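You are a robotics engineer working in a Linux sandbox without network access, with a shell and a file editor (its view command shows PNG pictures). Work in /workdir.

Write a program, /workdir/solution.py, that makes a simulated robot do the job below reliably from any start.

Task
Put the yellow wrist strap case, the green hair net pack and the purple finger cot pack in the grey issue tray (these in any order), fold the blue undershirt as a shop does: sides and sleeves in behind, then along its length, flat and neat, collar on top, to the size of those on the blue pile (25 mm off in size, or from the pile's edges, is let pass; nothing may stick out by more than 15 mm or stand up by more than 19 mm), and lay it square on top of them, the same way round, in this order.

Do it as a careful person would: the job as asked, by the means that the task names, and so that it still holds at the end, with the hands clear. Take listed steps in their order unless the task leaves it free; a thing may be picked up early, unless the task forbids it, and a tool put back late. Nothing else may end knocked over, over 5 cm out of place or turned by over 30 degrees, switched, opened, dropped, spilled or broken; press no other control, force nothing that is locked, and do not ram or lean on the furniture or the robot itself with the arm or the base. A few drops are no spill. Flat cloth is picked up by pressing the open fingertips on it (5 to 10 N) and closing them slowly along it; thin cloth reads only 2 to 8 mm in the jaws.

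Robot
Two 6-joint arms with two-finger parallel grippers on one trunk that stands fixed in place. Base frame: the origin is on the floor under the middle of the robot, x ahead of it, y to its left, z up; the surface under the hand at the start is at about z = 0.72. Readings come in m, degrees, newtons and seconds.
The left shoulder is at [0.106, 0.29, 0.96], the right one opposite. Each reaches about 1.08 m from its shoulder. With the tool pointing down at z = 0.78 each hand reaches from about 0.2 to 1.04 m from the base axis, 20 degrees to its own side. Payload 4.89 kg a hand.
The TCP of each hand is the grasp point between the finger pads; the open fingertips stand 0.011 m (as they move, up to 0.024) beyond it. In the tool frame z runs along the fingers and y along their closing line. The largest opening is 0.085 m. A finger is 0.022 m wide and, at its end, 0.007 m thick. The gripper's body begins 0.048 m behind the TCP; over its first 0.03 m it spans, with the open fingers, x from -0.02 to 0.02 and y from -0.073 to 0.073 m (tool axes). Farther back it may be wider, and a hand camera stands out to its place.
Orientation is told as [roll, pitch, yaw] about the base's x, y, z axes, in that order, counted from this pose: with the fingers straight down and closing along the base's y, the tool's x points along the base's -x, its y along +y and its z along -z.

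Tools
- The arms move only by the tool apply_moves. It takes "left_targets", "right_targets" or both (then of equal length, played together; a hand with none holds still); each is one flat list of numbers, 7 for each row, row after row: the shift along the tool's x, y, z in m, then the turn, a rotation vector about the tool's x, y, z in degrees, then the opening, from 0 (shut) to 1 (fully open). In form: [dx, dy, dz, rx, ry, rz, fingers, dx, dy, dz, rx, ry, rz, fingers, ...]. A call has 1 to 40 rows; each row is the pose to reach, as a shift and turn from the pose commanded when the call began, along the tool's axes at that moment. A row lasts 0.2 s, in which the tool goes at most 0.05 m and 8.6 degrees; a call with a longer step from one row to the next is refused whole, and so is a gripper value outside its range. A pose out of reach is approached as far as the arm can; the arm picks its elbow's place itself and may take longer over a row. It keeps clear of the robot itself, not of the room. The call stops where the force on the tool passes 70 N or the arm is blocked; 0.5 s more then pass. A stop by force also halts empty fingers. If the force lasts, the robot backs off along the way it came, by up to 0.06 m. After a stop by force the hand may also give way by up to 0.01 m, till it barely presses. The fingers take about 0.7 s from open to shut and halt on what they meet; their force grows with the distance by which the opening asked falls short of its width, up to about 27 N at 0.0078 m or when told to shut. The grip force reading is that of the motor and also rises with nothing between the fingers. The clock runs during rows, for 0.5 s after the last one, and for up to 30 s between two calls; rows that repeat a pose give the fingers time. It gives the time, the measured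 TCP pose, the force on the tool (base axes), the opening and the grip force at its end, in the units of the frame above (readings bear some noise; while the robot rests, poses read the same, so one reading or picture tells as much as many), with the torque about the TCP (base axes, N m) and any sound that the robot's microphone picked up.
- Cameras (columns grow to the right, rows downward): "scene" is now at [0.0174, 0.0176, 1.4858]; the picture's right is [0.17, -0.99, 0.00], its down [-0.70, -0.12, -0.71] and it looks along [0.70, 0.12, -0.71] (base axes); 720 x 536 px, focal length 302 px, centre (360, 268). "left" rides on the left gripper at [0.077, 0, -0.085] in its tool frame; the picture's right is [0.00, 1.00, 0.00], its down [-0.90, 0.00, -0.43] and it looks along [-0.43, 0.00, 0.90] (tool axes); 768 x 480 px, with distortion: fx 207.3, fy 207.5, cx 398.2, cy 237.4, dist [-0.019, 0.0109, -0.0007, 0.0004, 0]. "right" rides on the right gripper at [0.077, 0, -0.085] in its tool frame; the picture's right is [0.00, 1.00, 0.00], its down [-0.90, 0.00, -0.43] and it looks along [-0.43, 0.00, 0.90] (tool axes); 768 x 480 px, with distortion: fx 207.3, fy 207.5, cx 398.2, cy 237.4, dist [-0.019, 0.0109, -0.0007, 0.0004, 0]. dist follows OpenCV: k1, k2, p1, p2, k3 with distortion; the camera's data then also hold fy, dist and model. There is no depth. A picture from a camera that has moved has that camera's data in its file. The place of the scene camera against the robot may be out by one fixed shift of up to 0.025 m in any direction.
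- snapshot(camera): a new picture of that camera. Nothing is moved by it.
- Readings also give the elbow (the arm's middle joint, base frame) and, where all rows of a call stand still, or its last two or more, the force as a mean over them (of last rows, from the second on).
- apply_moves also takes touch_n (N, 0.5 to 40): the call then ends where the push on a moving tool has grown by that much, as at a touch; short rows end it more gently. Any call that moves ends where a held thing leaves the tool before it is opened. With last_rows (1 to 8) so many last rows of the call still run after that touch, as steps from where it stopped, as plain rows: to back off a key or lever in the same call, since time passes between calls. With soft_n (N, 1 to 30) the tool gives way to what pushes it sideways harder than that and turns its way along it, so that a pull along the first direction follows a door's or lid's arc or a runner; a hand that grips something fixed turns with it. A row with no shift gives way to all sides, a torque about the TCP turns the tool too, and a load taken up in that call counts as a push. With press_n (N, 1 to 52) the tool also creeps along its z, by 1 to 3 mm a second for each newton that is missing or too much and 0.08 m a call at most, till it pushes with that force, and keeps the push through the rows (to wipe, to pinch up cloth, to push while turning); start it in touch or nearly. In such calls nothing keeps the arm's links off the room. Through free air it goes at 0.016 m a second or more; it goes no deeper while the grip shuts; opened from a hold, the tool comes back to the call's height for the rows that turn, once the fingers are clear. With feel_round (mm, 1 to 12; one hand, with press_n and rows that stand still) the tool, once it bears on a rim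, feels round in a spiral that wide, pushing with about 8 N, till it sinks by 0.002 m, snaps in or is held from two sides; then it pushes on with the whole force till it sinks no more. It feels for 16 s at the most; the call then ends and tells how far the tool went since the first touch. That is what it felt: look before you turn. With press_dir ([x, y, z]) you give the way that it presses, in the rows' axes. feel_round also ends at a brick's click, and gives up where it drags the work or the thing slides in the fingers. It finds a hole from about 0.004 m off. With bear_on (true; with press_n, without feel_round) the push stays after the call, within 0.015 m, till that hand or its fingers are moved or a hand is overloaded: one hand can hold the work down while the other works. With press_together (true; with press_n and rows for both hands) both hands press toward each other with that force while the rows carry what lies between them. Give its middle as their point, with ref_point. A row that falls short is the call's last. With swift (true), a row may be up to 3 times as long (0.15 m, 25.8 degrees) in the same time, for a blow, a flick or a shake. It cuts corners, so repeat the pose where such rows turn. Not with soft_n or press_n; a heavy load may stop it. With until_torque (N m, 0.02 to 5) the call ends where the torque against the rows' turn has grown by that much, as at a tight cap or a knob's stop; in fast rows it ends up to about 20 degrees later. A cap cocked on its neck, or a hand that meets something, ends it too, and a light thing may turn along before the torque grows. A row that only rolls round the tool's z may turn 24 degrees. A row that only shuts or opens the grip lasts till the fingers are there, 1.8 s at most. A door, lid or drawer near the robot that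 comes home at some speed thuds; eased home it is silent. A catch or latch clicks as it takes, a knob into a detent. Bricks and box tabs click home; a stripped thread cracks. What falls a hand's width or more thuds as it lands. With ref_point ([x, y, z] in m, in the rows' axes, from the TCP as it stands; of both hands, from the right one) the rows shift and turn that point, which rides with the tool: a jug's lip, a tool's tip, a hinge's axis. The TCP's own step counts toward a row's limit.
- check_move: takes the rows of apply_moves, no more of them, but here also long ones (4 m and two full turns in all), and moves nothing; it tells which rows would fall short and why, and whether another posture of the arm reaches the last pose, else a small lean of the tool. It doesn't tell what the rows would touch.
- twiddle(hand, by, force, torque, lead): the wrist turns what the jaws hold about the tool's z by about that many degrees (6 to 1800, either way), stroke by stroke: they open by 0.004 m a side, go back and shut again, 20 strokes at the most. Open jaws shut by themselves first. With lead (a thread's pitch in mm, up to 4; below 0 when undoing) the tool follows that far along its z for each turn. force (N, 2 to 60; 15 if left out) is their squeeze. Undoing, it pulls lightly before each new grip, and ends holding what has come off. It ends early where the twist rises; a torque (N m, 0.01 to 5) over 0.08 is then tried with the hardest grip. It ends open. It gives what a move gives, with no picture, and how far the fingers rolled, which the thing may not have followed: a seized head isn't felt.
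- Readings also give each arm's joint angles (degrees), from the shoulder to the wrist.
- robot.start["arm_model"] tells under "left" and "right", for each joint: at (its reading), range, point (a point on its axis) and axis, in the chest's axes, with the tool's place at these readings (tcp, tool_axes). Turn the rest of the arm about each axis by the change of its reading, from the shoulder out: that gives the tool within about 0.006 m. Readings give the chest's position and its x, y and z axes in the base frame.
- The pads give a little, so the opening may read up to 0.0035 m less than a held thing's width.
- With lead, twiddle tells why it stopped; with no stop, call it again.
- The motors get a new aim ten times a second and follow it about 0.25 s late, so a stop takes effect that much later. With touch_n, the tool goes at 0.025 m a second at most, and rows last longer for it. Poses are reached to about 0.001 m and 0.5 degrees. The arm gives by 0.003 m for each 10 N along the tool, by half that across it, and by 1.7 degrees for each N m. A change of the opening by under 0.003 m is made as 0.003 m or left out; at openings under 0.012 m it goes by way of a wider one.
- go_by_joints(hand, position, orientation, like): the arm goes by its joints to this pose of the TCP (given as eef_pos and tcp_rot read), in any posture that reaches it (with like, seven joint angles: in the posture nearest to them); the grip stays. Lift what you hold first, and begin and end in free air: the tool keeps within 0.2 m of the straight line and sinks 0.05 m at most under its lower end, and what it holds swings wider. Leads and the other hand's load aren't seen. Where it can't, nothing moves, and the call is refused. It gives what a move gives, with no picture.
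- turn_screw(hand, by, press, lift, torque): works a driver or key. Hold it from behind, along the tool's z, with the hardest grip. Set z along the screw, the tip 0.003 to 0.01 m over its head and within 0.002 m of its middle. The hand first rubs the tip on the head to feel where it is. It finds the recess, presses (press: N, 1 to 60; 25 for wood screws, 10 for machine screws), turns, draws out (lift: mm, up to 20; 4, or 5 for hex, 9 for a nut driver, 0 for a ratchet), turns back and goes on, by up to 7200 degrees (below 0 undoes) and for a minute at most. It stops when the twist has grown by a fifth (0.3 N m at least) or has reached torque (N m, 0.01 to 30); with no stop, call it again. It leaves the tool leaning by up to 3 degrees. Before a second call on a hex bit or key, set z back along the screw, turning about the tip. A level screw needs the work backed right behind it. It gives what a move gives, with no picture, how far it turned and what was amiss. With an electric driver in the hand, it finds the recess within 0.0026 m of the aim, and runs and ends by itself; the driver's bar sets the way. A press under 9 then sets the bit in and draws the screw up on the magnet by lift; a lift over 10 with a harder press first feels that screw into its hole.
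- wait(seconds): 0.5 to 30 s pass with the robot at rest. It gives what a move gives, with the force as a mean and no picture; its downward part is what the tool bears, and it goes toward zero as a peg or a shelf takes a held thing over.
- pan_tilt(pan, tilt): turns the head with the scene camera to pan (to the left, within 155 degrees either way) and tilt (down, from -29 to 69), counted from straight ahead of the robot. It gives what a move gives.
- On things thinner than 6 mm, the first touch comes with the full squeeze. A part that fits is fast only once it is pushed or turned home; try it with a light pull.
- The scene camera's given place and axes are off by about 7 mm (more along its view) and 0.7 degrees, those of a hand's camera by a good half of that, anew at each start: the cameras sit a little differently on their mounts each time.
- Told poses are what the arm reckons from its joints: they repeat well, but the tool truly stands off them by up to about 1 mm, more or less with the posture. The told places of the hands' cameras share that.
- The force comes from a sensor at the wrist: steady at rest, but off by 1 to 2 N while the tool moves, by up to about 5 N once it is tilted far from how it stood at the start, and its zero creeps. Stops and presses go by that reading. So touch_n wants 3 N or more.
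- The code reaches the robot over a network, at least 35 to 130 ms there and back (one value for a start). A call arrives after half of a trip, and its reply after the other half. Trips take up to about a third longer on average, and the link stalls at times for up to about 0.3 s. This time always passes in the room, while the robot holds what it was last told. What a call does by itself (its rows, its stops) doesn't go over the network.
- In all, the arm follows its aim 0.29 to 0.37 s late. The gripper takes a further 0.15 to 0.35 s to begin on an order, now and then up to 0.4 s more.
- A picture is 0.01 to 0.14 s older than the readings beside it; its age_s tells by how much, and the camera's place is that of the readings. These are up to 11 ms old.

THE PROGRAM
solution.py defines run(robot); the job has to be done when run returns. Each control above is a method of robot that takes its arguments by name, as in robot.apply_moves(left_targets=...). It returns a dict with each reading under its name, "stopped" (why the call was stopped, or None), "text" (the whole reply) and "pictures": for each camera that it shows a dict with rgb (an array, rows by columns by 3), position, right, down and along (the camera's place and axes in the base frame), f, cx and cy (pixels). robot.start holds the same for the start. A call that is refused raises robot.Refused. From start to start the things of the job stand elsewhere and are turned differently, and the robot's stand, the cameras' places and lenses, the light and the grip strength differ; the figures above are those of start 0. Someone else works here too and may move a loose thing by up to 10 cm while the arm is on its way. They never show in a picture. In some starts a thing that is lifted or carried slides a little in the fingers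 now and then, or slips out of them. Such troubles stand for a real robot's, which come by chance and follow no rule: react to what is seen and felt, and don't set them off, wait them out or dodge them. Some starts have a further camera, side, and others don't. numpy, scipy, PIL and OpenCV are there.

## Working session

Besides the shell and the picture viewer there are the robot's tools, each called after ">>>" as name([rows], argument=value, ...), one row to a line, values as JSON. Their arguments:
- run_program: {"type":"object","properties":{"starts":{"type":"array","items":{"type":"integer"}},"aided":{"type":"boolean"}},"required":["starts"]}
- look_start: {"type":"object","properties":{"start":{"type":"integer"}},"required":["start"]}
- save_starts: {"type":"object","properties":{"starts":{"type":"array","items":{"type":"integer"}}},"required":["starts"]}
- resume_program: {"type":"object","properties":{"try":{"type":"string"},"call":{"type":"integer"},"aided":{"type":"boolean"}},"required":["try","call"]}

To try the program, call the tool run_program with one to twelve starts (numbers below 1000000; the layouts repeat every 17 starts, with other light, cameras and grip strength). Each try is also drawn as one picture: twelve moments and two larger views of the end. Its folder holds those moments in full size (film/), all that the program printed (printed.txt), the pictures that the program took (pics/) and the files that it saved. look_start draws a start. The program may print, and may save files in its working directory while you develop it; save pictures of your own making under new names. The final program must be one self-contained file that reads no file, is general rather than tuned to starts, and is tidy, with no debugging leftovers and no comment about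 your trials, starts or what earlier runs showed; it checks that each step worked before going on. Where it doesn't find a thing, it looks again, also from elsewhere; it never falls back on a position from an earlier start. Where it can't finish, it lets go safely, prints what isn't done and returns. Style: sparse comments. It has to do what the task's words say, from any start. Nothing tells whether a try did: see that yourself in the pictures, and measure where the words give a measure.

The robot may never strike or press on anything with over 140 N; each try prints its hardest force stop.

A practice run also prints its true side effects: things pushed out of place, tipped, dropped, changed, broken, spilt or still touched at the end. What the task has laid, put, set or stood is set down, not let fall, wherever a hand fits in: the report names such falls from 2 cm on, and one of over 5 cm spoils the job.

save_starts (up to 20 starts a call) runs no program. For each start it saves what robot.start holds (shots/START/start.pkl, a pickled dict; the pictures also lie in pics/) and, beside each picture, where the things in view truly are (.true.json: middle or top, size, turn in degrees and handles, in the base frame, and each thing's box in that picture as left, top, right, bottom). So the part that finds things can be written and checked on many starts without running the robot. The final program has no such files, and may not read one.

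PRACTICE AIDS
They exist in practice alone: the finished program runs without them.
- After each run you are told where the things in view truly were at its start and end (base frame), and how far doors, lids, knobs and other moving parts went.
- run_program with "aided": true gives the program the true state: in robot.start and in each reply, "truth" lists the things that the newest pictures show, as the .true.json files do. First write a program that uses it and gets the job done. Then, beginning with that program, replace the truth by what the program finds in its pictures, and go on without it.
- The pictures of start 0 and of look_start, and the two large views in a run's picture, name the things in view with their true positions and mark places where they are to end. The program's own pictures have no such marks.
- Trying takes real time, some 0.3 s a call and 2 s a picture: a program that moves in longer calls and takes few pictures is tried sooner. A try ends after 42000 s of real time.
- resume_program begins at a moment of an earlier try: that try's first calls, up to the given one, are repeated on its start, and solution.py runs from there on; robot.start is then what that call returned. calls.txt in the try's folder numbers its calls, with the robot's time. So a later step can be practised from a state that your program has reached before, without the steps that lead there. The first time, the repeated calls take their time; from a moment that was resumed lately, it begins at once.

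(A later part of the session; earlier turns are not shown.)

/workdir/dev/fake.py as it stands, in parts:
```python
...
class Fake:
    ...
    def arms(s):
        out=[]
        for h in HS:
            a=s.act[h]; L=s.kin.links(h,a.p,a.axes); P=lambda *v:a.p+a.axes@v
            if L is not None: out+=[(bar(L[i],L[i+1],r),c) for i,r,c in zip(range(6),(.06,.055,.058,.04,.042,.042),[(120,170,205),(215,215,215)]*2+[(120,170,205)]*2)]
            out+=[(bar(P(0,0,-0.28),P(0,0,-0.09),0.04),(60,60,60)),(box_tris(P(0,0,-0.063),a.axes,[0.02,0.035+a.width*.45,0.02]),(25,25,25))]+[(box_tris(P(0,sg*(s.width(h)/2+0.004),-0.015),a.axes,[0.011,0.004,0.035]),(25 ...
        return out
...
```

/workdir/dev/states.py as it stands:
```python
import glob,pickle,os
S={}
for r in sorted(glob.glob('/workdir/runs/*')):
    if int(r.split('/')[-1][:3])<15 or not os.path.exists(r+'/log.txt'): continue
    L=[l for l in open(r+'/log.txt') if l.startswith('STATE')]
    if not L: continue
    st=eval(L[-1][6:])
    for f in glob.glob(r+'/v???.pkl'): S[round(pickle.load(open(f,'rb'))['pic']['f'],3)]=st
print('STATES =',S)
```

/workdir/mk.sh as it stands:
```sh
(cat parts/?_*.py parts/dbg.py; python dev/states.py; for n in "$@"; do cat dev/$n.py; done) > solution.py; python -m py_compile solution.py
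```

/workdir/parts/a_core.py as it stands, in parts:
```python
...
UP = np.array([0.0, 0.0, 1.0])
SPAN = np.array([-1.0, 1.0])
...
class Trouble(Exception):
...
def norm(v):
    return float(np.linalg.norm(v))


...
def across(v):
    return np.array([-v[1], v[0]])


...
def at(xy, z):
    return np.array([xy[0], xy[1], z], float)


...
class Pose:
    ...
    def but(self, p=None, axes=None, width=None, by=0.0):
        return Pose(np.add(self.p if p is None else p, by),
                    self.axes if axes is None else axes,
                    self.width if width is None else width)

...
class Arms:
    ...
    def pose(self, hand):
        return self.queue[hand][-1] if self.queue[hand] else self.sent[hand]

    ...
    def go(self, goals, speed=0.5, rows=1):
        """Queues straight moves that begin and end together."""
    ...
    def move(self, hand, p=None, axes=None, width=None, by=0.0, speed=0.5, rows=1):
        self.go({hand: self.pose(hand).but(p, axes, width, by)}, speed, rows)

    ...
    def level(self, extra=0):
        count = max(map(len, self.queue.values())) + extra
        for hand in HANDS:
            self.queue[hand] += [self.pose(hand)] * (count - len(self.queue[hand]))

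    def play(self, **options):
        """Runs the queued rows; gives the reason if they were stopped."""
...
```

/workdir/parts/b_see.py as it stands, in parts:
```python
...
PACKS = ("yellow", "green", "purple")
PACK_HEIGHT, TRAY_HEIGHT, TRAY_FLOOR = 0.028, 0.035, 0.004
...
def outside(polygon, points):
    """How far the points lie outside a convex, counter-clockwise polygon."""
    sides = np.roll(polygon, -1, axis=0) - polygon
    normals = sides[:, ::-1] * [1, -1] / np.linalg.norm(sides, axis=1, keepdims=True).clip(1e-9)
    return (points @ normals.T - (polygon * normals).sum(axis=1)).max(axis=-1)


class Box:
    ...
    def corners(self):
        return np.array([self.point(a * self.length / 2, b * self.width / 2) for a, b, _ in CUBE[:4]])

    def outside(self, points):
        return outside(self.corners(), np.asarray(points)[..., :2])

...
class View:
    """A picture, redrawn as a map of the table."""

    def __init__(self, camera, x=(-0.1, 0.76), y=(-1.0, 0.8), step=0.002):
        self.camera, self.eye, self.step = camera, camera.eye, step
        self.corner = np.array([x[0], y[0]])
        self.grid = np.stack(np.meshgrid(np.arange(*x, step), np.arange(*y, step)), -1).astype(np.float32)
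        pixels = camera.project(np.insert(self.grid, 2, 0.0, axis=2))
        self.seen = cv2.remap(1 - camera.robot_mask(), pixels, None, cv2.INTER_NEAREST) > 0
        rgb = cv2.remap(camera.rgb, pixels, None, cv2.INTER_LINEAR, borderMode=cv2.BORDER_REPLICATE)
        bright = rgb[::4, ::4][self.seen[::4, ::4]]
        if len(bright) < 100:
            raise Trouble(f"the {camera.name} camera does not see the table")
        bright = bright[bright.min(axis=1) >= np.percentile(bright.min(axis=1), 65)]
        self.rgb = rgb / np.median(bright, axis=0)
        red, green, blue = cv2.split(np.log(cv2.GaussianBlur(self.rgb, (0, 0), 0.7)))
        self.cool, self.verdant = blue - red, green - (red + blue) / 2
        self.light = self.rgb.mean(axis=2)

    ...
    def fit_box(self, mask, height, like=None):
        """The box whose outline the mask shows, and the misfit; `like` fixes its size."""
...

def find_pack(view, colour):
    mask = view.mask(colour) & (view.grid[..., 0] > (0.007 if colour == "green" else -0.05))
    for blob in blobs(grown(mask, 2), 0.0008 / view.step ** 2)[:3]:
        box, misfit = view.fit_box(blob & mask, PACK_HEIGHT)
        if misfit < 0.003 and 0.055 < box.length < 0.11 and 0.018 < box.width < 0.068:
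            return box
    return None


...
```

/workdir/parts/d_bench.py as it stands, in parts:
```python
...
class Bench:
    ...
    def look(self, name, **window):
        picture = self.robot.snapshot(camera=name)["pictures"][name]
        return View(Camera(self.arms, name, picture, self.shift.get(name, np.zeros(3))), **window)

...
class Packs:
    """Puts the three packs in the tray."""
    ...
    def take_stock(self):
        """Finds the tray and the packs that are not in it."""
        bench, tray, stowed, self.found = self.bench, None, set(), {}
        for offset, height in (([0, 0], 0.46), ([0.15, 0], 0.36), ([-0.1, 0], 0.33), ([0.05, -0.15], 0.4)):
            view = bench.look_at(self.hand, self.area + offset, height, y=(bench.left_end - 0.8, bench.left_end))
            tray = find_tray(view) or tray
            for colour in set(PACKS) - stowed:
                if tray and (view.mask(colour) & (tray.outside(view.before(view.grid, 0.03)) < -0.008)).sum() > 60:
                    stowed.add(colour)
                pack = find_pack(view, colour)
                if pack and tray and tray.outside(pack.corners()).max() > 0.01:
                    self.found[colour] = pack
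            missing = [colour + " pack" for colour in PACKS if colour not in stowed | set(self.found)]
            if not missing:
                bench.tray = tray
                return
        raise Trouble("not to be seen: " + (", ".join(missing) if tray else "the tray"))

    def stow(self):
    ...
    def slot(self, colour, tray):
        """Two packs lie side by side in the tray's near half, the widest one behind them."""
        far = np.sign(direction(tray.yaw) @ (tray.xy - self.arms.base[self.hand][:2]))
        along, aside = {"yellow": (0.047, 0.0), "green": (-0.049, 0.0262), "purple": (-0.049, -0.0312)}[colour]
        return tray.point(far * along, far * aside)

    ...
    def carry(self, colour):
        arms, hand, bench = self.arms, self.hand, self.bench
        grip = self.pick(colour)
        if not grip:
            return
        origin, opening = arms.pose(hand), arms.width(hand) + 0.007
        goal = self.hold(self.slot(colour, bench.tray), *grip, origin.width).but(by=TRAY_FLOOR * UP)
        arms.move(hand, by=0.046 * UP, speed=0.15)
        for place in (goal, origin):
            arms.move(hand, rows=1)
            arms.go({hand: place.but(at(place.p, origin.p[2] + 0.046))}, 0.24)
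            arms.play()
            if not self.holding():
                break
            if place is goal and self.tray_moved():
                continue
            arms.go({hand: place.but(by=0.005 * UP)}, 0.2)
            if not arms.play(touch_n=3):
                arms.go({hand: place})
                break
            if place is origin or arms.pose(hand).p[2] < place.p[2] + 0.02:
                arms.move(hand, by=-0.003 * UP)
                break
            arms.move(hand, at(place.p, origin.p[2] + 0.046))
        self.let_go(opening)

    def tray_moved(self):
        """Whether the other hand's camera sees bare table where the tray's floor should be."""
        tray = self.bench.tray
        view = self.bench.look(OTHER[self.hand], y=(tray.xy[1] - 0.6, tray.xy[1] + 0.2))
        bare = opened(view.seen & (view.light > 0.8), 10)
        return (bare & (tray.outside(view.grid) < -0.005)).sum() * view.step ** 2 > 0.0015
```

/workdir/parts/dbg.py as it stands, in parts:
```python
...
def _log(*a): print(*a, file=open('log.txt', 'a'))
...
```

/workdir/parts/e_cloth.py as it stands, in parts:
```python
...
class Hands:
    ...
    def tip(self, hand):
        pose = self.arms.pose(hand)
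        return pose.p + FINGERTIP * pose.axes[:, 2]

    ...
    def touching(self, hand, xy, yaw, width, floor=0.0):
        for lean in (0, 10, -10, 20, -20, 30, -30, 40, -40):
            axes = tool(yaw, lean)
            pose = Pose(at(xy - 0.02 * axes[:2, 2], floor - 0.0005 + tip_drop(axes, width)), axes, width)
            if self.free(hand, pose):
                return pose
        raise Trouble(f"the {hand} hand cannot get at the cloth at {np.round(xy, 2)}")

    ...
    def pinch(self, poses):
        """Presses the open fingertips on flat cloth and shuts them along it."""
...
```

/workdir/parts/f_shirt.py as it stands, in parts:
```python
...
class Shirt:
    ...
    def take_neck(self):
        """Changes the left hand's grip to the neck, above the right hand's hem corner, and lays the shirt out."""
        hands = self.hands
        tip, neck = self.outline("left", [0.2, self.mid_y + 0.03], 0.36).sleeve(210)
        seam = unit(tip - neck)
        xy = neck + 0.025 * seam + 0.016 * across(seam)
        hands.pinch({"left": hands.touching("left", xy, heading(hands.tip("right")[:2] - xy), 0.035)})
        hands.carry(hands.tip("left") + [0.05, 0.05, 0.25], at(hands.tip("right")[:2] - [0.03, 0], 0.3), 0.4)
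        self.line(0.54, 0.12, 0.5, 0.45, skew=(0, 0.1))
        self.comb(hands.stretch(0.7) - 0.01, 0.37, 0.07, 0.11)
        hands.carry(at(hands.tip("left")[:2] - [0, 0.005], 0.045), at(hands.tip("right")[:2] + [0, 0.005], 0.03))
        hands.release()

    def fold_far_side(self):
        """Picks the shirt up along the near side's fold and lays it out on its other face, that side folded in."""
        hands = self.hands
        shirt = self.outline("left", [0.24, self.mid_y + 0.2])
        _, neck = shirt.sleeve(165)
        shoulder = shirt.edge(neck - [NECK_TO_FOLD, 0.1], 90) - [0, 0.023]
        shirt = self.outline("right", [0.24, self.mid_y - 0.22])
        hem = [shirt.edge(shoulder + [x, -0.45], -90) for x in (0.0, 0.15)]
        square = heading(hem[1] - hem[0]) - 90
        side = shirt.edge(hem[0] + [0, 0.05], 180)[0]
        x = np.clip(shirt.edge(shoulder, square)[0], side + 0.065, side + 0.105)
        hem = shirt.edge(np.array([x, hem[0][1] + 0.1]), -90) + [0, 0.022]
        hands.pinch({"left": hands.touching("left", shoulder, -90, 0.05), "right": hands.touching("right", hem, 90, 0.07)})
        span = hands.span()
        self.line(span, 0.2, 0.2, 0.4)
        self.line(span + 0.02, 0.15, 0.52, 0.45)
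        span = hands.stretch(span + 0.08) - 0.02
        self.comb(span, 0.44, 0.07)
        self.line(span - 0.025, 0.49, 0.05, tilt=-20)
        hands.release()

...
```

>>> run_program(starts=[38,18], aided=true)

```text
start 38: the program ran to its end; ended at 240 s after 155 calls; force stops 0; side effects: none; picture: runs/037_start38/film.png
truly, at the start (base frame, m): yellow wrist strap case middle [0.678, 0.432, 0.733], turned -84.0 degrees; tray top [0.888, 0.401, 0.724], turned -123.0 degrees; green hair net pack middle [0.568, 0.374, 0.735], turned -91.0 degrees; purple finger cot pack middle [0.488, 0.367, 0.735], turned 80.0 degrees; blue undershirt middle [0.69, -0.026, 0.759], its own corners (two of the hem, then the upper outer ends) [[0.561, 0.005, 0.722], [0.642, -0.012, 0.722], [0.684, -0.095, 0.721], [0.598, 0.087, 0.721]], the middle of its top edge [0.811, -0.023, 0.722], 14% lying open
truly, at the end (base frame, m): yellow wrist strap case middle [0.91, 0.382, 0.737], turned -34.0 degrees; tray top [0.888, 0.401, 0.724], turned -123.0 degrees; green hair net pack middle [0.551, 0.376, 0.735], turned -94.0 degrees; purple finger cot pack middle [0.818, 0.409, 0.739], turned 146.0 degrees; blue undershirt middle [0.69, -0.026, 0.759], its own corners (two of the hem, then the upper outer ends) [[0.561, 0.005, 0.722], [0.642, -0.012, 0.722], [0.684, -0.095, 0.721], [0.598, 0.087, 0.721]], the middle of its top edge [0.811, -0.023, 0.722], 14% lying open; grey issue tray middle [0.888, 0.401, 0.737], turned -123.0 degrees
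wall 13:24:42

start 18: the program ran to its end; ended at 152 s after 90 calls; force stops 0; side effects: none; picture: runs/037_start18/film.png
truly, at the start (base frame, m): yellow wrist strap case middle [0.779, 0.34, 0.733], turned -68.0 degrees; tray top [0.953, 0.361, 0.724], turned -101.0 degrees; green hair net pack middle [0.679, 0.245, 0.735], turned -82.0 degrees; purple finger cot pack middle [0.588, 0.374, 0.735], turned 77.0 degrees; blue undershirt middle [0.792, -0.047, 0.759], its own corners (two of the hem, then the upper outer ends) [[0.682, 0.027, 0.722], [0.752, -0.016, 0.722], [0.762, -0.109, 0.721], [0.746, 0.091, 0.721]], the middle of its top edge [0.907, -0.086, 0.722], 14% lying open
truly, at the end (base frame, m): yellow wrist strap case middle [1.002, 0.35, 0.737], turned -11.0 degrees; tray top [0.953, 0.361, 0.724], turned -101.0 degrees; green hair net pack middle [0.91, 0.394, 0.739], turned -11.0 degrees; purple finger cot pack middle [0.9, 0.338, 0.739], turned -11.0 degrees; blue undershirt middle [0.76, -0.036, 0.724], its own corners (two of the hem, then the upper outer ends) [[0.709, -0.368, 0.722], [0.488, -0.154, 0.624], [0.534, 0.213, 0.722], [0.893, -0.045, 0.725]], the middle of its top edge [0.915, 0.206, 0.722], 70% lying open; grey issue tray middle [0.953, 0.361, 0.737], turned -101.0 degrees
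wall 13:24:42
```

```bash
cd /workdir; grep -v snap runs/037_start38/log.txt | grep -v 'w0.0851.*w0.0851' | sed -n '8,52p' | cut -c1-150; cd dev; python sh.py 037_18
```

```text
#15 [42s t=35.4] 5 |l [0.459,0.377,0.095] F[0.4,-0.3,0.1] w0.0547 
#21 [57s t=49.5] 3 |l [0.025,0.362,0.059] F[0.6,0.2,0.6] w0.0614 
#22 [58s t=51.3] 1 touch_n=6 |l [0.025,0.362,0.031] F[0.6,-0.6,0.6] w0.0614 
#23 [61s t=53.7] 2 |l [0.024,0.363,0.031] F[0.3,-0.5,0.8] w0.0333 
#24 [65s t=56.7] 11 |l [0.363,0.404,0.077] F[-0.1,-0.4,0.1] w0.0333 
#25 [68s t=58.3] 1 touch_n=3 |l [0.362,0.405,0.065] F[0.5,-1.3,0.1] w0.0333 STOP  row 1 (left hand): the force on the tool changed by as much
#26 [72s t=61.0] 10 |l [0.025,0.364,0.078] F[0.5,-0.2,0.4] w0.0333 
#27 [75s t=63.4] 2 touch_n=3 |l [0.025,0.363,0.037] F[0.7,-0.7,0.0] w0.0333 
#28 [77s t=65.9] 5 |l [0.025,0.363,0.092] F[0.3,-0.5,0.8] w0.04 
#34 [90s t=77.4] 3 |l [0.022,0.365,0.06] F[0.9,-1.1,0.1] w0.0611 
#35 [91s t=79.3] 1 touch_n=6 |l [0.022,0.365,0.032] F[-0.1,-0.6,0.9] w0.0611 
#36 [94s t=81.7] 2 |l [0.022,0.365,0.032] F[0.1,-0.7,1.0] w0.0333 
#37 [99s t=85.7] 12 |l [0.363,0.406,0.078] F[0.3,-0.2,-0.6] w0.0333 
#38 [102s t=87.3] 1 touch_n=3 |l [0.362,0.406,0.066] F[1.1,-1.3,0.3] w0.0326 STOP  row 1 (left hand): the force on the tool changed by as much
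#39 [106s t=90.5] 11 |l [0.022,0.365,0.077] F[0.4,-0.2,1.1] w0.0326 
#40 [109s t=92.8] 2 touch_n=3 |l [0.022,0.365,0.036] F[0.3,-0.5,0.3] w0.0326 
#41 [111s t=95.0] 5 |l [0.022,0.365,0.092] F[0.9,-0.6,0.4] w0.04 
#47 [125s t=107.5] 3 |l [0.019,0.367,0.06] F[0.4,-1.1,0.1] w0.0605 
#48 [126s t=109.3] 1 touch_n=6 |l [0.019,0.366,0.031] F[0.4,-0.4,0.4] w0.0605 
#49 [128s t=111.7] 2 |l [0.019,0.366,0.031] F[0.3,-0.6,0.6] w0.0326 
#50 [133s t=114.8] 12 |l [0.363,0.406,0.077] F[0.4,-0.5,0.8] w0.0326 
#51 [136s t=117.2] 1 touch_n=3 |l [0.363,0.406,0.04] F[0.1,-1.2,0.0] w0.0326 
#52 [138s t=119.4] 5 |l [0.363,0.406,0.095] F[0.6,-1.3,0.4] w0.04 
#56 [147s t=127.5] 3 |l [0.106,0.369,0.059] F[0.5,-0.5,0.0] w0.071 
#57 [149s t=129.3] 1 touch_n=6 |l [0.106,0.37,0.031] F[0.8,-1.6,0.6] w0.071 
#58 [151s t=131.7] 2 |l [0.106,0.37,0.032] F[0.8,-1.5,0.3] w0.0432 
#59 [156s t=135.4] 10 |l [0.395,0.453,0.077] F[-0.1,-0.6,0.0] w0.0432 
#60 [159s t=136.9] 1 touch_n=3 |l [0.394,0.453,0.069] F[0.8,-0.3,-0.2] w0.0432 STOP  row 1 (left hand): the force on the tool changed by as much
#61 [164s t=140.3] 9 |l [0.106,0.37,0.077] F[1.0,-0.7,-0.2] w0.0432 
#62 [167s t=142.7] 2 touch_n=3 |l [0.107,0.37,0.037] F[0.5,-0.7,-0.1] w0.0432 
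#63 [169s t=144.8] 5 |l [0.106,0.369,0.092] F[0.3,-1.1,-0.5] w0.0506 
#67 [178s t=153.2] 3 |l [0.103,0.37,0.06] F[0.3,-1.0,0.3] w0.071 
#68 [179s t=155.1] 1 touch_n=6 |l [0.103,0.37,0.032] F[0.4,-0.7,0.4] w0.071 
#69 [181s t=157.0] 2 |l [0.103,0.37,0.032] F[-0.1,-1.2,0.8] w0.0432 
#70 [184s t=159.8] 10 |l [0.394,0.453,0.078] F[0.6,-0.8,-0.9] w0.0432 
#71 [188s t=161.4] 1 touch_n=3 |l [0.395,0.453,0.066] F[0.3,0.2,-0.2] w0.0432 STOP  row 1 (left hand): the force on the tool changed by as much
#72 [191s t=163.9] 9 |l [0.102,0.37,0.078] F[0.5,-1.1,-0.6] w0.0432 
#73 [194s t=166.3] 2 touch_n=3 |l [0.103,0.37,0.037] F[0.2,-1.6,0.6] w0.0432 
#74 [196s t=168.5] 5 |l [0.103,0.37,0.092] F[0.2,-0.4,-0.3] w0.0499 
#75 [198s t=170.6] 6 |l [0.203,0.352,0.391] F[-0.5,-0.9,0.8] w0.0848 |r [0.21,-0.098,0.369] F[0.0,-0.3,-0.4] w0.0851 
#76 [201s t=172.4] 4 |l [0.4,0.403,0.23] F[-0.5,-0.1,0.4] w0.0848 |r [0.21,-0.098,0.369] F[-0.2,-0.6,0.1] w0.0851 
#77 [203s t=174.6] 6 |l [0.09,0.38,0.118] F[1.1,0.1,0.1] w0.0848 |r [0.21,-0.098,0.369] F[-0.2,-0.5,0.3] w0.0851 
#78 [205s t=176.4] 3 |l [0.099,0.37,0.06] F[0.4,-0.8,-0.2] w0.0707 
#79 [206s t=178.2] 1 touch_n=6 |l [0.099,0.37,0.032] F[0.7,-1.1,0.9] w0.0707 
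#80 [209s t=180.8] 2 |l [0.099,0.37,0.032] F[0.4,-0.8,1.4] w0.0429 
STAGE trail t 73.1 None
  snap v019 right [[.173,.033,.002],[.244,-.009,.002],[.254,-.102,.001],[.237,.098,.001],[.399,-.078,.002]] top 0.832
  snap v020 left [[.173,.033,.002],[.244,-.009,.002],[.254,-.102,.001],[.237,.098,.001],[.399,-.078,.002]] top 0.832
#38 t80.7 7 |l [.228,.076,.029] F[-.2,.2,7.4] w0.0355 |r [.084,-.571,.33] F[.4,-.1,.3] w0.0851 
#39 t82.5 1 |l [.228,.076,.03] F[-1.4,-.7,8.5] w0.0072 
#40 t85.3 10 |l [.181,-.189,.768] F[3.3,-.8,-1.1] w0.0068 |r [.085,-.571,.33] F[.5,.4,.4] w0.0851 
#41 t89.0 14 |l [.2,.302,.234] F[.5,-.1,.1] w0.0065 |r [.085,-.571,.33] F[-.1,-.0,.5] w0.0851 
STAGE take_diagonal t 89.0 None
#42 t90.6 4 |l [.2,.302,.234] F[.8,.0,-.5] w0.0065 |r [.16,-.222,.29] F[.4,-.1,.2] w0.0851 
  snap v021 right [[.191,.13,.007],[.058,-.09,.002],[.176,-.226,.007],[.212,.316,.199],[.241,.08,.009]] top 0.957
#43 t94.8 16 |l [.2,.302,.234] F[.2,-.6,-.3] w0.0065 |r [.069,-.142,.024] F[.1,.6,2.7] w0.0061 
#44 t97.0 7 |l [.12,.312,.544] F[1.1,-3.0,-.7] w0.0065 |r [.12,-.287,.544] F[.1,2.4,-.1] w0.0061 
#45 t98.7 2 touch_n=3 |l [.119,.327,.544] F[.7,-4.3,-1.1] w0.0065 |r [.12,-.303,.544] F[.1,4.2,-.7] w0.0061 STOP
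#46 t103.4 20 |l [.44,.312,.184] F[.6,-3.1,-.2] w0.0065 |r [.439,-.303,.185] F[-.1,2.7,.0] w0.0061 
#47 t106.1 7 |l [.42,.213,.183] F[.7,.6,-.5] w0.0355 |r [.439,-.305,.184] F[.4,.2,-.6] w0.0055 
STAGE take_neck t 106.1 None
#48 t108.0 6 |l [.16,.043,.289] F[1.1,-.2,-.2] w0.0851 |r [.44,-.305,.185] F[-.3,.3,-.6] w0.0055 
  snap v022 left [[.282,.004,.007],[.419,-.327,.11],[.154,-.178,.004],[.443,.233,.037],[.286,.171,.002]] top 0.908
#49 t110.5 8 |l [.237,.1,.026] F[-.6,1.0,7.9] w0.0355 |r [.44,-.305,.185] F[.3,.2,-.4] w0.0055 
#50 t112.0 1 |l [.238,.099,.027] F[1.1,-.7,8.3] w0.0032 
#51 t115.4 9 |l [.121,.278,.523] F[.2,-1.0,-.3] w0.0032 |r [.121,-.255,.624] F[-.8,1.1,-.6] w0.0061 
#52 t117.2 2 touch_n=3 |l [.122,.298,.519] F[1.5,-2.7,-.2] w0.0032 |r [.121,-.275,.628] F[-.6,2.2,-1.1] w0.0061 STOP
#53 t123.0 21 |l [.369,.293,.095] F[.8,-2.0,-.5] w0.0032 |r [.467,-.268,.141] F[.2,1.7,-.7] w0.0061 
#54 t126.4 6 |l [.369,.288,.16] F[-.2,-.4,.2] w0.0352 |r [.463,-.265,.144] F[.2,.5,.3] w0.0348 
STAGE fold_far_side t 126.4 None
#55 t128.3 6 |l [.184,.213,.33] F[1.2,-.5,.3] w0.0851 |r [.462,-.264,.144] F[.3,.2,.1] w0.0348 
  snap v023 left [[.421,.155,.036],[.461,-.271,.002],[.27,.06,.008],[.008,.107,.006],[.342,.297,.002]] top 0.775
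  snap v024 right [[.421,.155,.036],[.461,-.271,.002],[.27,.06,.008],[.008,.107,.006],[.342,.297,.002]] top 0.775
#57 t133.1 9 |l [.199,.233,.023] F[.2,-.5,6.9] w0.0507 |r [.138,.015,.018] F[-.1,-.4,5.2] w0.0705 
#58 t136.4 3 |l [.199,.233,.027] F[.8,-.1,8.2] w0.0044 |r [.138,.015,.026] F[-.2,-.4,6.8] w0.004 
#59 t138.7 8 |l [.148,.135,.544] F[.7,-3.6,-1.1] w0.0044 |r [.149,-.112,.545] F[.7,3.2,-1.2] w0.004 
#60 t139.9 1 touch_n=3 |l [.147,.137,.546] F[.8,-4.3,-.7] w0.0044 |r [.148,-.115,.547] F[-.0,3.6,-1.2] w0.004 STOP
#61 t144.9 20 |l [.438,.13,.093] F[.5,-.9,-.7] w0.0044 |r [.438,-.105,.091] F[-.2,.5,.1] w0.004 
#62 t147.6 6 |l [.473,.125,.159] F[1.0,-.7,.0] w0.0352 |r [.471,-.1,.159] F[.8,.5,.8] w0.0352 
STAGE fold_near_side t 147.6 None
#63 t149.5 6 |l [.186,.214,.328] F[.5,-.3,-.7] w0.0851 |r [.471,-.1,.158] F[.6,.2,.6] w0.0352 
  snap v025 left [[.204,-.362,.002],[-.019,-.15,-.096],[.024,.218,.002],[.385,-.037,.005],[.405,.214,.002]] top 0.749
  snap v026 right [[.204,-.362,.002],[-.019,-.15,-.096],[.024,.218,.002],[.385,-.037,.005],[.405,.214,.002]] top 0.749
FAIL run:1208 run:1235 chain:1231 fold_near_side:1079 scooping:935 <run_path>.Trouble: the right hand cannot get at the corner at [ 0.2  -.35]
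```

View /workdir/v/a.png

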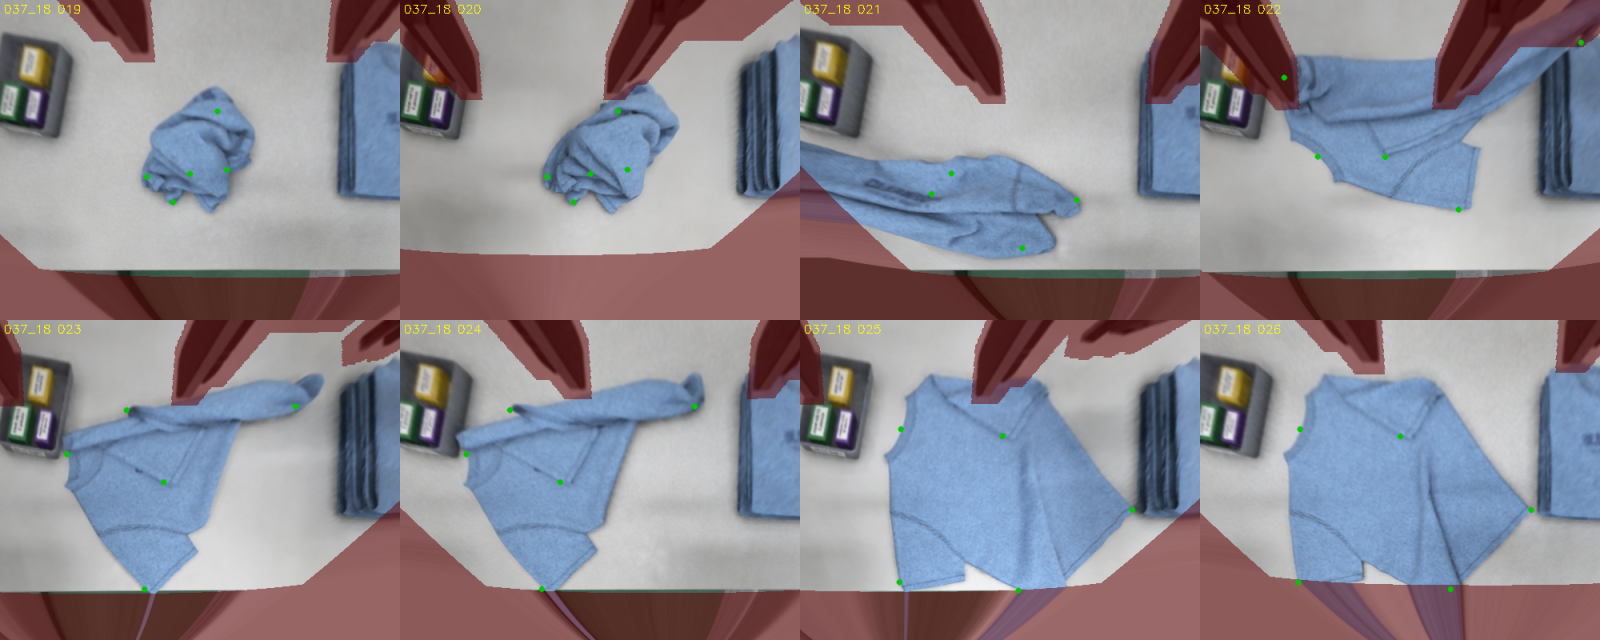

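```bash
cd /workdir/dev && ls ../runs | tail -32 | tr '\n' ' '; cat t2.py; python sh.py 015_1,015_21,016_21 qh 5 0.6
```

```text
011_start4 012_start4 013_start0 013_start7 014_start0 014_start7 015_start1 015_start21 016_start21 017_start21 018_start21 019_start21 020_start21 021_start21 022_start21 023_start21 024_start21 025_start21 026_start21 027_start21 028_start21 029_start21 030_start21 031_start21 032_start21 033_start21 034_start21 035_start21 036_start18 036_start38 037_start18 037_start38 from lib import *
ims=[]
for r,k,f in (('015_21',26,lambda o:[o.extreme(120),o.extreme(120)+0.03*direction(o.inward(o.extreme(120),0.07))]),('015_1',19,lambda o:[o.extreme(120),o.extreme(120)+0.03*direction(o.inward(o.extreme(120),0.07))]),('015_21',28,lambda o:[o.extreme(-130)]),('015_1',21,lambda o:[o.extreme(-130)]),('015_21',32,lambda o:o.sleeve(210)),('015_1',25,lambda o:o.sleeve(210)),('016_21',4,lambda o:o.sleeve(165)),('026_21',3,lambda o:[*o.sleeve(165),o.extreme(230)]),('031_21',2,lambda o:Shirt.shoulders(o))):
    c=getcam((r,k)); v=View(c,x=(-0.08,0.55),y=(-0.45,0.45)); o=Outline(v,c.b.pile); p=f(o); print(r,k,np.round(p,3).tolist()); ims.append(show(v,[o.points],c.tag,pts=p))
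mont(ims,'/workdir/v/a.png',5,scale=0.65)
```

View /workdir/v/a.png

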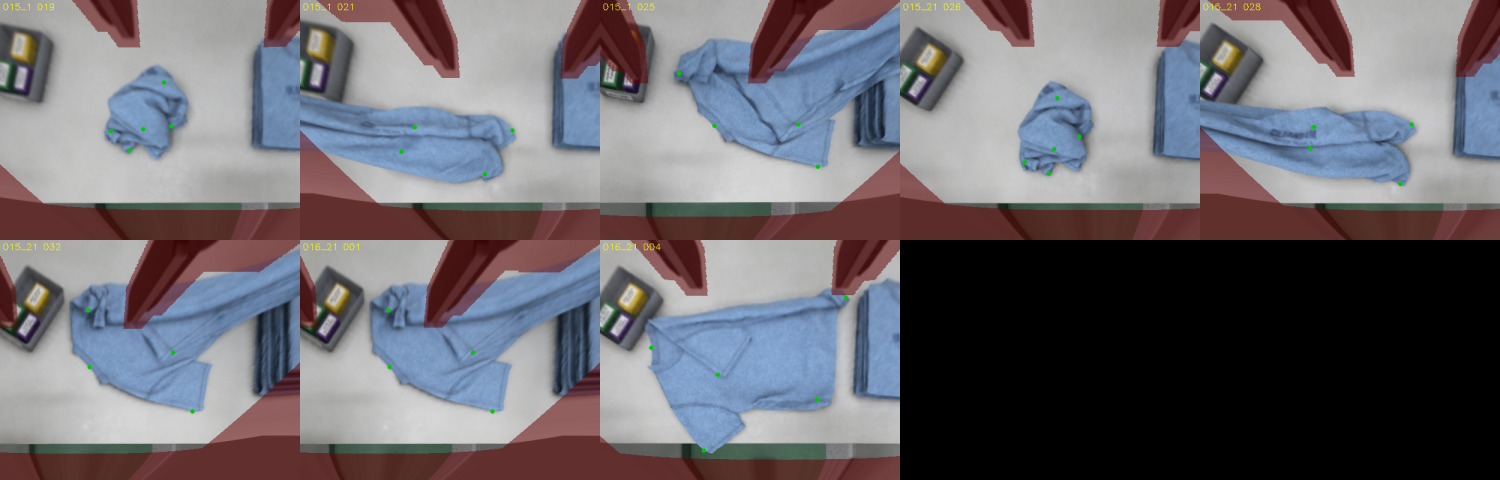

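```bash
cd /workdir && python - <<'E'
s=open('parts/b_see.py').read()
s=s.replace('''    """A picture, redrawn as a map of the table."""

    def __init__(self, camera, x=(-0.1, 0.76), y=(-1.0, 0.8), step=0.002):
        self.camera, self.eye, self.step = camera, camera.eye, step''','''    """A picture, redrawn as a map of the table, or of the plane at the height `floor`."""

    def __init__(self, camera, x=(-0.1, 0.76), y=(-1.0, 0.8), step=0.002, floor=0.0):
        self.camera, self.eye, self.step = camera, camera.eye - floor * UP, step''')
s=s.replace("np.insert(self.grid, 2, 0.0, axis=2)","np.insert(self.grid, 2, floor, axis=2)")
s=s.replace('''def find_pack(view, colour):''','''def find_pack(view, colour, like=None):''').replace("view.fit_box(blob & mask, PACK_HEIGHT)","view.fit_box(blob & mask, PACK_HEIGHT, like)")
open('parts/b_see.py','w').write(s)
s=open('parts/d_bench.py').read()
s=s.replace('''                continue
            arms.go({hand: place.but(by=0.005 * UP)}, 0.2)
            if not arms.play(touch_n=3):
                arms.go({hand: place})
                break
''','''                continue
            arms.move(hand, by=at(-self.slide(colour, place), 0))
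            arms.move(hand, at(arms.pose(hand).p, place.p[2] + 0.005), speed=0.2)
            if not arms.play(touch_n=3):
                arms.move(hand, by=-0.005 * UP)
                break
''')
s=s.replace('''    def tray_moved(self):''','''    def slide(self, colour, place):
        """How far the pack that hangs over its place has slid in the fingers."""
        xy = (place.p + 0.012 * place.axes[:, 2])[:2]
        view = self.bench.look(self.hand, x=xy[0] + SPAN * 0.15, y=xy[1] + SPAN * 0.15, step=0.001, floor=0.046)
        pack = find_pack(view, colour, self.found[colour])
        along = across(place.axes[:, 1])
        return along * np.clip(along @ (pack.xy - xy), -0.03, 0.03) if pack else np.zeros(2)

    def tray_moved(self):''')
s=s.replace('''                if pack and tray and tray.outside(pack.corners()).max() > 0.01:
                    self.found[colour] = pack
            missing = [colour + " pack" for colour in PACKS if colour not in stowed | set(self.found)]
            if not missing:
                bench.tray = tray
''','''                if pack and tray and tray.outside(pack.corners()).max() > 0.01:
                    self.found[colour] = pack
                elif pack and tray and norm(pack.xy - self.slot(colour, tray)) > 0.015:
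                    astray[colour] = pack
            missing = [colour + " pack" for colour in PACKS if colour not in stowed | set(self.found)]
            if not missing:
                bench.tray, self.found = tray, self.found and (astray or self.found)
''').replace('''"""Finds the tray and the packs that are not in it."""
        bench, tray, stowed, self.found = self.bench, None, set(), {}''','''"""Finds the tray and the packs that are not in it, or that lie in the way of the others there."""
        bench, tray, stowed, astray, self.found = self.bench, None, set(), {}, {}''')
open('parts/d_bench.py','w').write(s)
s=open('parts/f_shirt.py').read()
s=s.replace('''        hands.carry(hands.tip("left") + [0.05, 0.05, 0.25], at(hands.tip("right")[:2] - [0.03, 0], 0.3), 0.4)
''','''        hands.carry([0.17, self.mid_y + 0.07, 0.68], [0.25, self.mid_y - 0.17, 0.2], 0.45)
        self.arms.level(2)
''')
open('parts/f_shirt.py','w').write(s)
s=open('parts/dbg.py').read()
s+='''_slide = Packs.slide
def _spyslide(s, *a):
    v = _slide(s, *a); _log('slide', v.round(4)); return v
Packs.slide = _spyslide
'''
open('parts/dbg.py','w').write(s)
E
head -5 runs/037_start18/calls.txt; cat > dev/calls.py <<'E'
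import sys,re
D='/workdir/runs/'+sys.argv[1].replace('_','_start'); C=open(D+'/calls.txt').read().split('\n')
for l in open(D+'/log.txt'):
    if l.startswith('STAGE'):
        t=float(l.split()[3]); m=[c for c in C if re.search(r'\b%.1f\b'%t,c[:40])]; print(l.strip(),'|',m[-1][:40] if m else None)
E
python dev/calls.py 037_18
```

```text
1 0.2 s snapshot
2 0.6 s snapshot
3 2.9 s apply_moves
4 3.0 s snapshot
5 4.9 s apply_moves
STAGE trail t 73.1 None | 52 73.1 s apply_moves
STAGE take_diagonal t 89.0 None | 61 89.0 s apply_moves
STAGE take_neck t 106.1 None | 68 106.1 s apply_moves
STAGE fold_far_side t 126.4 None | 76 126.4 s apply_moves
STAGE fold_near_side t 147.6 None | 86 147.6 s apply_moves
```

```bash
cd /workdir && python - <<'E'
s=open('parts/f_shirt.py').read()
s=s.replace('''        hands.pinch({"left": hands.touching("left", shoulder, -90''','''        if not 0.5 < norm(shoulder - hem) < 0.64:
            raise Trouble("the shirt does not lie at its full length")
        hands.pinch({"left": hands.touching("left", shoulder, -90''')
open('parts/f_shirt.py','w').write(s)
E
sh mk.sh m0 m1
```

```text
(no output)
```

>>> run_program(starts=[38,18], aided=true)

```text
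start 38: the program ran to its end; ended at 173 s after 133 calls; force stops 0; side effects: none; picture: runs/038_start38/film.png
truly, at the start (base frame, m): yellow wrist strap case middle [0.678, 0.432, 0.733], turned -84.0 degrees; tray top [0.888, 0.401, 0.724], turned -123.0 degrees; green hair net pack middle [0.568, 0.374, 0.735], turned -91.0 degrees; purple finger cot pack middle [0.488, 0.367, 0.735], turned 80.0 degrees; blue undershirt middle [0.69, -0.026, 0.759], its own corners (two of the hem, then the upper outer ends) [[0.561, 0.005, 0.722], [0.642, -0.012, 0.722], [0.684, -0.095, 0.721], [0.598, 0.087, 0.721]], the middle of its top edge [0.811, -0.023, 0.722], 14% lying open
truly, at the end (base frame, m): yellow wrist strap case middle [0.736, 0.426, 0.733], turned -88.0 degrees; tray top [0.887, 0.402, 0.724], turned -124.0 degrees; green hair net pack middle [0.851, 0.455, 0.739], turned -35.0 degrees; purple finger cot pack middle [0.816, 0.409, 0.739], turned 146.0 degrees; blue undershirt middle [0.69, -0.026, 0.759], its own corners (two of the hem, then the upper outer ends) [[0.561, 0.005, 0.722], [0.642, -0.012, 0.722], [0.684, -0.095, 0.721], [0.598, 0.087, 0.721]], the middle of its top edge [0.811, -0.023, 0.722], 14% lying open; grey issue tray middle [0.887, 0.402, 0.737], turned -124.0 degrees
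wall 13:43:36

start 18: the program ran to its end; ended at 177 s after 102 calls; force stops 0; side effects: none; picture: runs/038_start18/film.png
truly, at the start (base frame, m): yellow wrist strap case middle [0.779, 0.34, 0.733], turned -68.0 degrees; tray top [0.953, 0.361, 0.724], turned -101.0 degrees; green hair net pack middle [0.679, 0.245, 0.735], turned -82.0 degrees; purple finger cot pack middle [0.588, 0.374, 0.735], turned 77.0 degrees; blue undershirt middle [0.792, -0.047, 0.759], its own corners (two of the hem, then the upper outer ends) [[0.682, 0.027, 0.722], [0.752, -0.016, 0.722], [0.762, -0.109, 0.721], [0.746, 0.091, 0.721]], the middle of its top edge [0.907, -0.086, 0.722], 14% lying open
truly, at the end (base frame, m): yellow wrist strap case middle [1.004, 0.351, 0.737], turned -11.0 degrees; tray top [0.953, 0.361, 0.724], turned -101.0 degrees; green hair net pack middle [0.91, 0.395, 0.739], turned -11.0 degrees; purple finger cot pack middle [0.9, 0.338, 0.739], turned -11.0 degrees; blue undershirt middle [0.673, 0.032, 0.727], its own corners (two of the hem, then the upper outer ends) [[0.728, -0.326, 0.731], [0.597, -0.318, 0.738], [0.776, 0.191, 0.74], [0.624, 0.206, 0.737]], the middle of its top edge [0.679, 0.338, 0.722], 51% lying open
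wall 13:43:36
```

```bash
cd /workdir; grep -v snap runs/038_start38/log.txt | grep -v 'w0.08.*w0.08' | grep -E 'slide|STOP|FAIL' | cut -c1-170; grep slide runs/038_start18/log.txt; cd dev; python sh.py 038_18 | sed -n '/take_neck/,$p'
```

```text
#3 [10s t=7.4] 3 touch_n=3 |r [0.268,-0.484,0.081] F[-0.2,0.1,0.6] w0.0304 STOP  row 2 (right hand): the force on the tool changed by as muc
#13 [33s t=27.1] 10 |l [0.365,0.395,0.077] F[-0.5,-0.8,-0.3] w0.0413 STOP  row 8 (left hand): the held thing left the tool; the comman
slide [0. 0.]
#24 [60s t=48.8] 2 touch_n=3 |l [0.363,0.406,0.065] F[-0.4,0.0,1.0] w0.0326 STOP  row 2 (left hand): the force on the tool changed by as much
slide [0. 0.]
slide [0. 0.]
#37 [98s t=76.6] 2 touch_n=3 |l [0.363,0.405,0.066] F[0.9,-0.4,0.8] w0.0326 STOP  row 2 (left hand): the force on the tool changed by as much
slide [0. 0.]
slide [0. 0.]
#50 [138s t=107.4] 2 touch_n=3 |l [0.362,0.406,0.042] F[0.4,-0.8,1.3] w0.0326 STOP  row 2 (left hand): the force on the tool changed by as much
slide [-0.0021  0.0014]
#65 [177s t=140.2] 1 touch_n=6 |l [0.275,0.418,0.053] F[-0.2,-1.3,1.9] w0.0592 STOP  row 1 (left hand): the force on the tool changed by as much
#71 [188s t=150.8] 1 touch_n=6 |l [0.273,0.418,0.053] F[-0.6,-0.9,2.5] w0.0592 STOP  row 1 (left hand): the force on the tool changed by as much
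#77 [200s t=161.4] 1 touch_n=6 |l [0.275,0.418,0.053] F[-0.6,-0.2,2.5] w0.0595 STOP  row 1 (left hand): the force on the tool changed by as much
#83 [212s t=171.8] 1 touch_n=6 |l [0.274,0.418,0.053] F[0.0,-1.5,2.9] w0.0589 STOP  row 1 (left hand): the force on the tool changed by as much
FAIL run:1222 run:1253 chain:1246 stow:724 <run_path>.Trouble: the packs do not stay in the tray
slide [0. 0.]
slide [0. 0.]
slide [-0.002   0.0004]
STAGE take_neck t 109.1 None
#49 t111.1 6 |l [.16,.042,.29] F[.5,-.5,.0] w0.0851 |r [.44,-.355,.184] F[-.3,.2,-.6] w0.0036 
  snap v025 left [[.285,-.027,.011],[.437,-.357,.161],[.094,-.111,.003],[.44,.217,.04],[.251,.231,.002]] top 0.897
#50 t113.6 8 |l [.198,.163,.026] F[-1.0,.4,6.3] w0.0352 |r [.44,-.355,.184] F[-.3,-.0,.0] w0.0036 
#51 t119.3 1 |l [.198,.163,.027] F[1.2,-.2,6.6] w0.0036 
#52 t123.0 15 |l [.12,.278,.524] F[1.2,-.7,.2] w0.0032 |r [.119,-.254,.624] F[-.0,.1,-1.0] w0.0036 
#53 t127.0 2 touch_n=3 |l [.12,.35,.511] F[.5,-2.5,-.2] w0.0032 |r [.12,-.326,.637] F[.2,1.9,-1.3] w0.004 STOP
#54 t132.2 21 |l [.37,.311,.095] F[.4,-1.3,-.2] w0.0032 |r [.468,-.355,.141] F[-.1,1.1,.2] w0.0036 
#55 t134.6 6 |l [.37,.306,.16] F[1.0,.3,.0] w0.0352 |r [.465,-.351,.173] F[.2,.1,.3] w0.0348 
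STAGE fold_far_side t 134.6 None
#56 t136.5 6 |l [.184,.212,.33] F[.8,.2,.3] w0.0851 |r [.465,-.351,.173] F[.1,.3,.2] w0.0348 
  snap v026 left [[.15,-.359,.007],[.449,-.365,.009],[.249,.084,.006],[-.012,.164,.009],[.341,.314,.009]] top 0.773
  snap v027 right [[.15,-.359,.007],[.449,-.365,.009],[.249,.084,.006],[-.012,.164,.009],[.341,.314,.009]] top 0.773
#58 t141.1 9 |l [.205,.266,.023] F[-.1,-.0,7.0] w0.0507 |r [.235,-.328,.018] F[.7,.2,4.3] w0.0705 
#59 t141.9 1 |l [.204,.266,.023] F[.3,-.1,7.7] w0.0503 |r [.235,-.328,.018] F[-1.1,.2,7.4] w0.0709 
#60 t144.6 3 |l [.204,.265,.027] F[1.3,.1,6.7] w0.004 |r [.235,-.328,.026] F[-.4,-.2,6.5] w0.0047 
#61 t146.9 7 |l [.15,.312,.544] F[.8,-1.7,-.2] w0.004 |r [.149,-.303,.545] F[-.6,.5,-.7] w0.0047 
#62 t148.4 1 touch_n=3 |l [.15,.322,.543] F[1.5,-2.9,-1.0] w0.004 |r [.15,-.313,.544] F[.2,2.7,-.8] w0.0047 STOP
#63 t154.0 20 |l [.441,.312,.096] F[.6,-.5,.0] w0.004 |r [.44,-.303,.096] F[-.0,.6,-.3] w0.0047 
#64 t156.5 6 |l [.478,.307,.164] F[.9,-.3,-.3] w0.0348 |r [.478,-.284,.164] F[-.1,.4,.0] w0.0348 
STAGE fold_near_side t 156.5 None
#65 t159.4 6 |l [.186,.212,.331] F[.8,-.6,.0] w0.0851 |r [.479,-.284,.164] F[.2,.1,.5] w0.0348 
  snap v028 left [[.451,-.316,.011],[.159,-.32,.015],[.03,.226,.008],[.312,.223,.01],[.387,.336,.036]] top 0.773
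  snap v029 right [[.451,-.316,.011],[.159,-.32,.015],[.03,.226,.008],[.312,.223,.01],[.387,.336,.036]] top 0.773
#67 t165.8 17 |l [.028,.204,.025] F[2.1,-.6,.5] w0.0025 |r [.174,-.31,.025] F[.9,.5,1.4] w0.0029 
#68 t170.8 21 |l [.269,.172,.044] F[.0,-.2,-1.0] w0.0025 |r [.084,-.313,.041] F[-1.7,.4,-.9] w0.0029 
#69 t172.9 4 |l [.285,.165,.129] F[.2,-.3,-.7] w0.0352 |r [.108,-.322,.122] F[-1.9,.2,-1.1] w0.0348 
STAGE fold_length t 172.9 None
#70 t174.8 5 |l [.125,.232,.33] F[1.4,-.4,.1] w0.0851 |r [.107,-.322,.121] F[-1.6,.2,-1.0] w0.0348 
  snap v030 left [[.222,-.32,.011],[.091,-.313,.018],[.266,.198,.02],[.114,.211,.017],[.168,.344,.002]] top 0.749
  snap v031 right [[.222,-.32,.011],[.091,-.313,.018],[.266,.198,.02],[.114,.211,.017],[.168,.344,.002]] top 0.749
gaps [.15,.15,.14,.07,-.01,.01,.02,.04,.04,.04,.04,.04,.03,.03,.01,-.01,-.01,-.02] ('left',array([ 0.022,-.301, 0.025]),array([ 0.46, 0.36,-.81]),True,-20) ('right',array([ 0.297,-.297, 0.026]),array([-.59, 0.24,-.77]),True,-50)
FAIL run:1222 run:1253 chain:1249 fold_length:1109 scoop:953 check:958 _spyplay:1228 play:264 <run_path>.Trouble: a move is out of reach or brings the arms too close together
```

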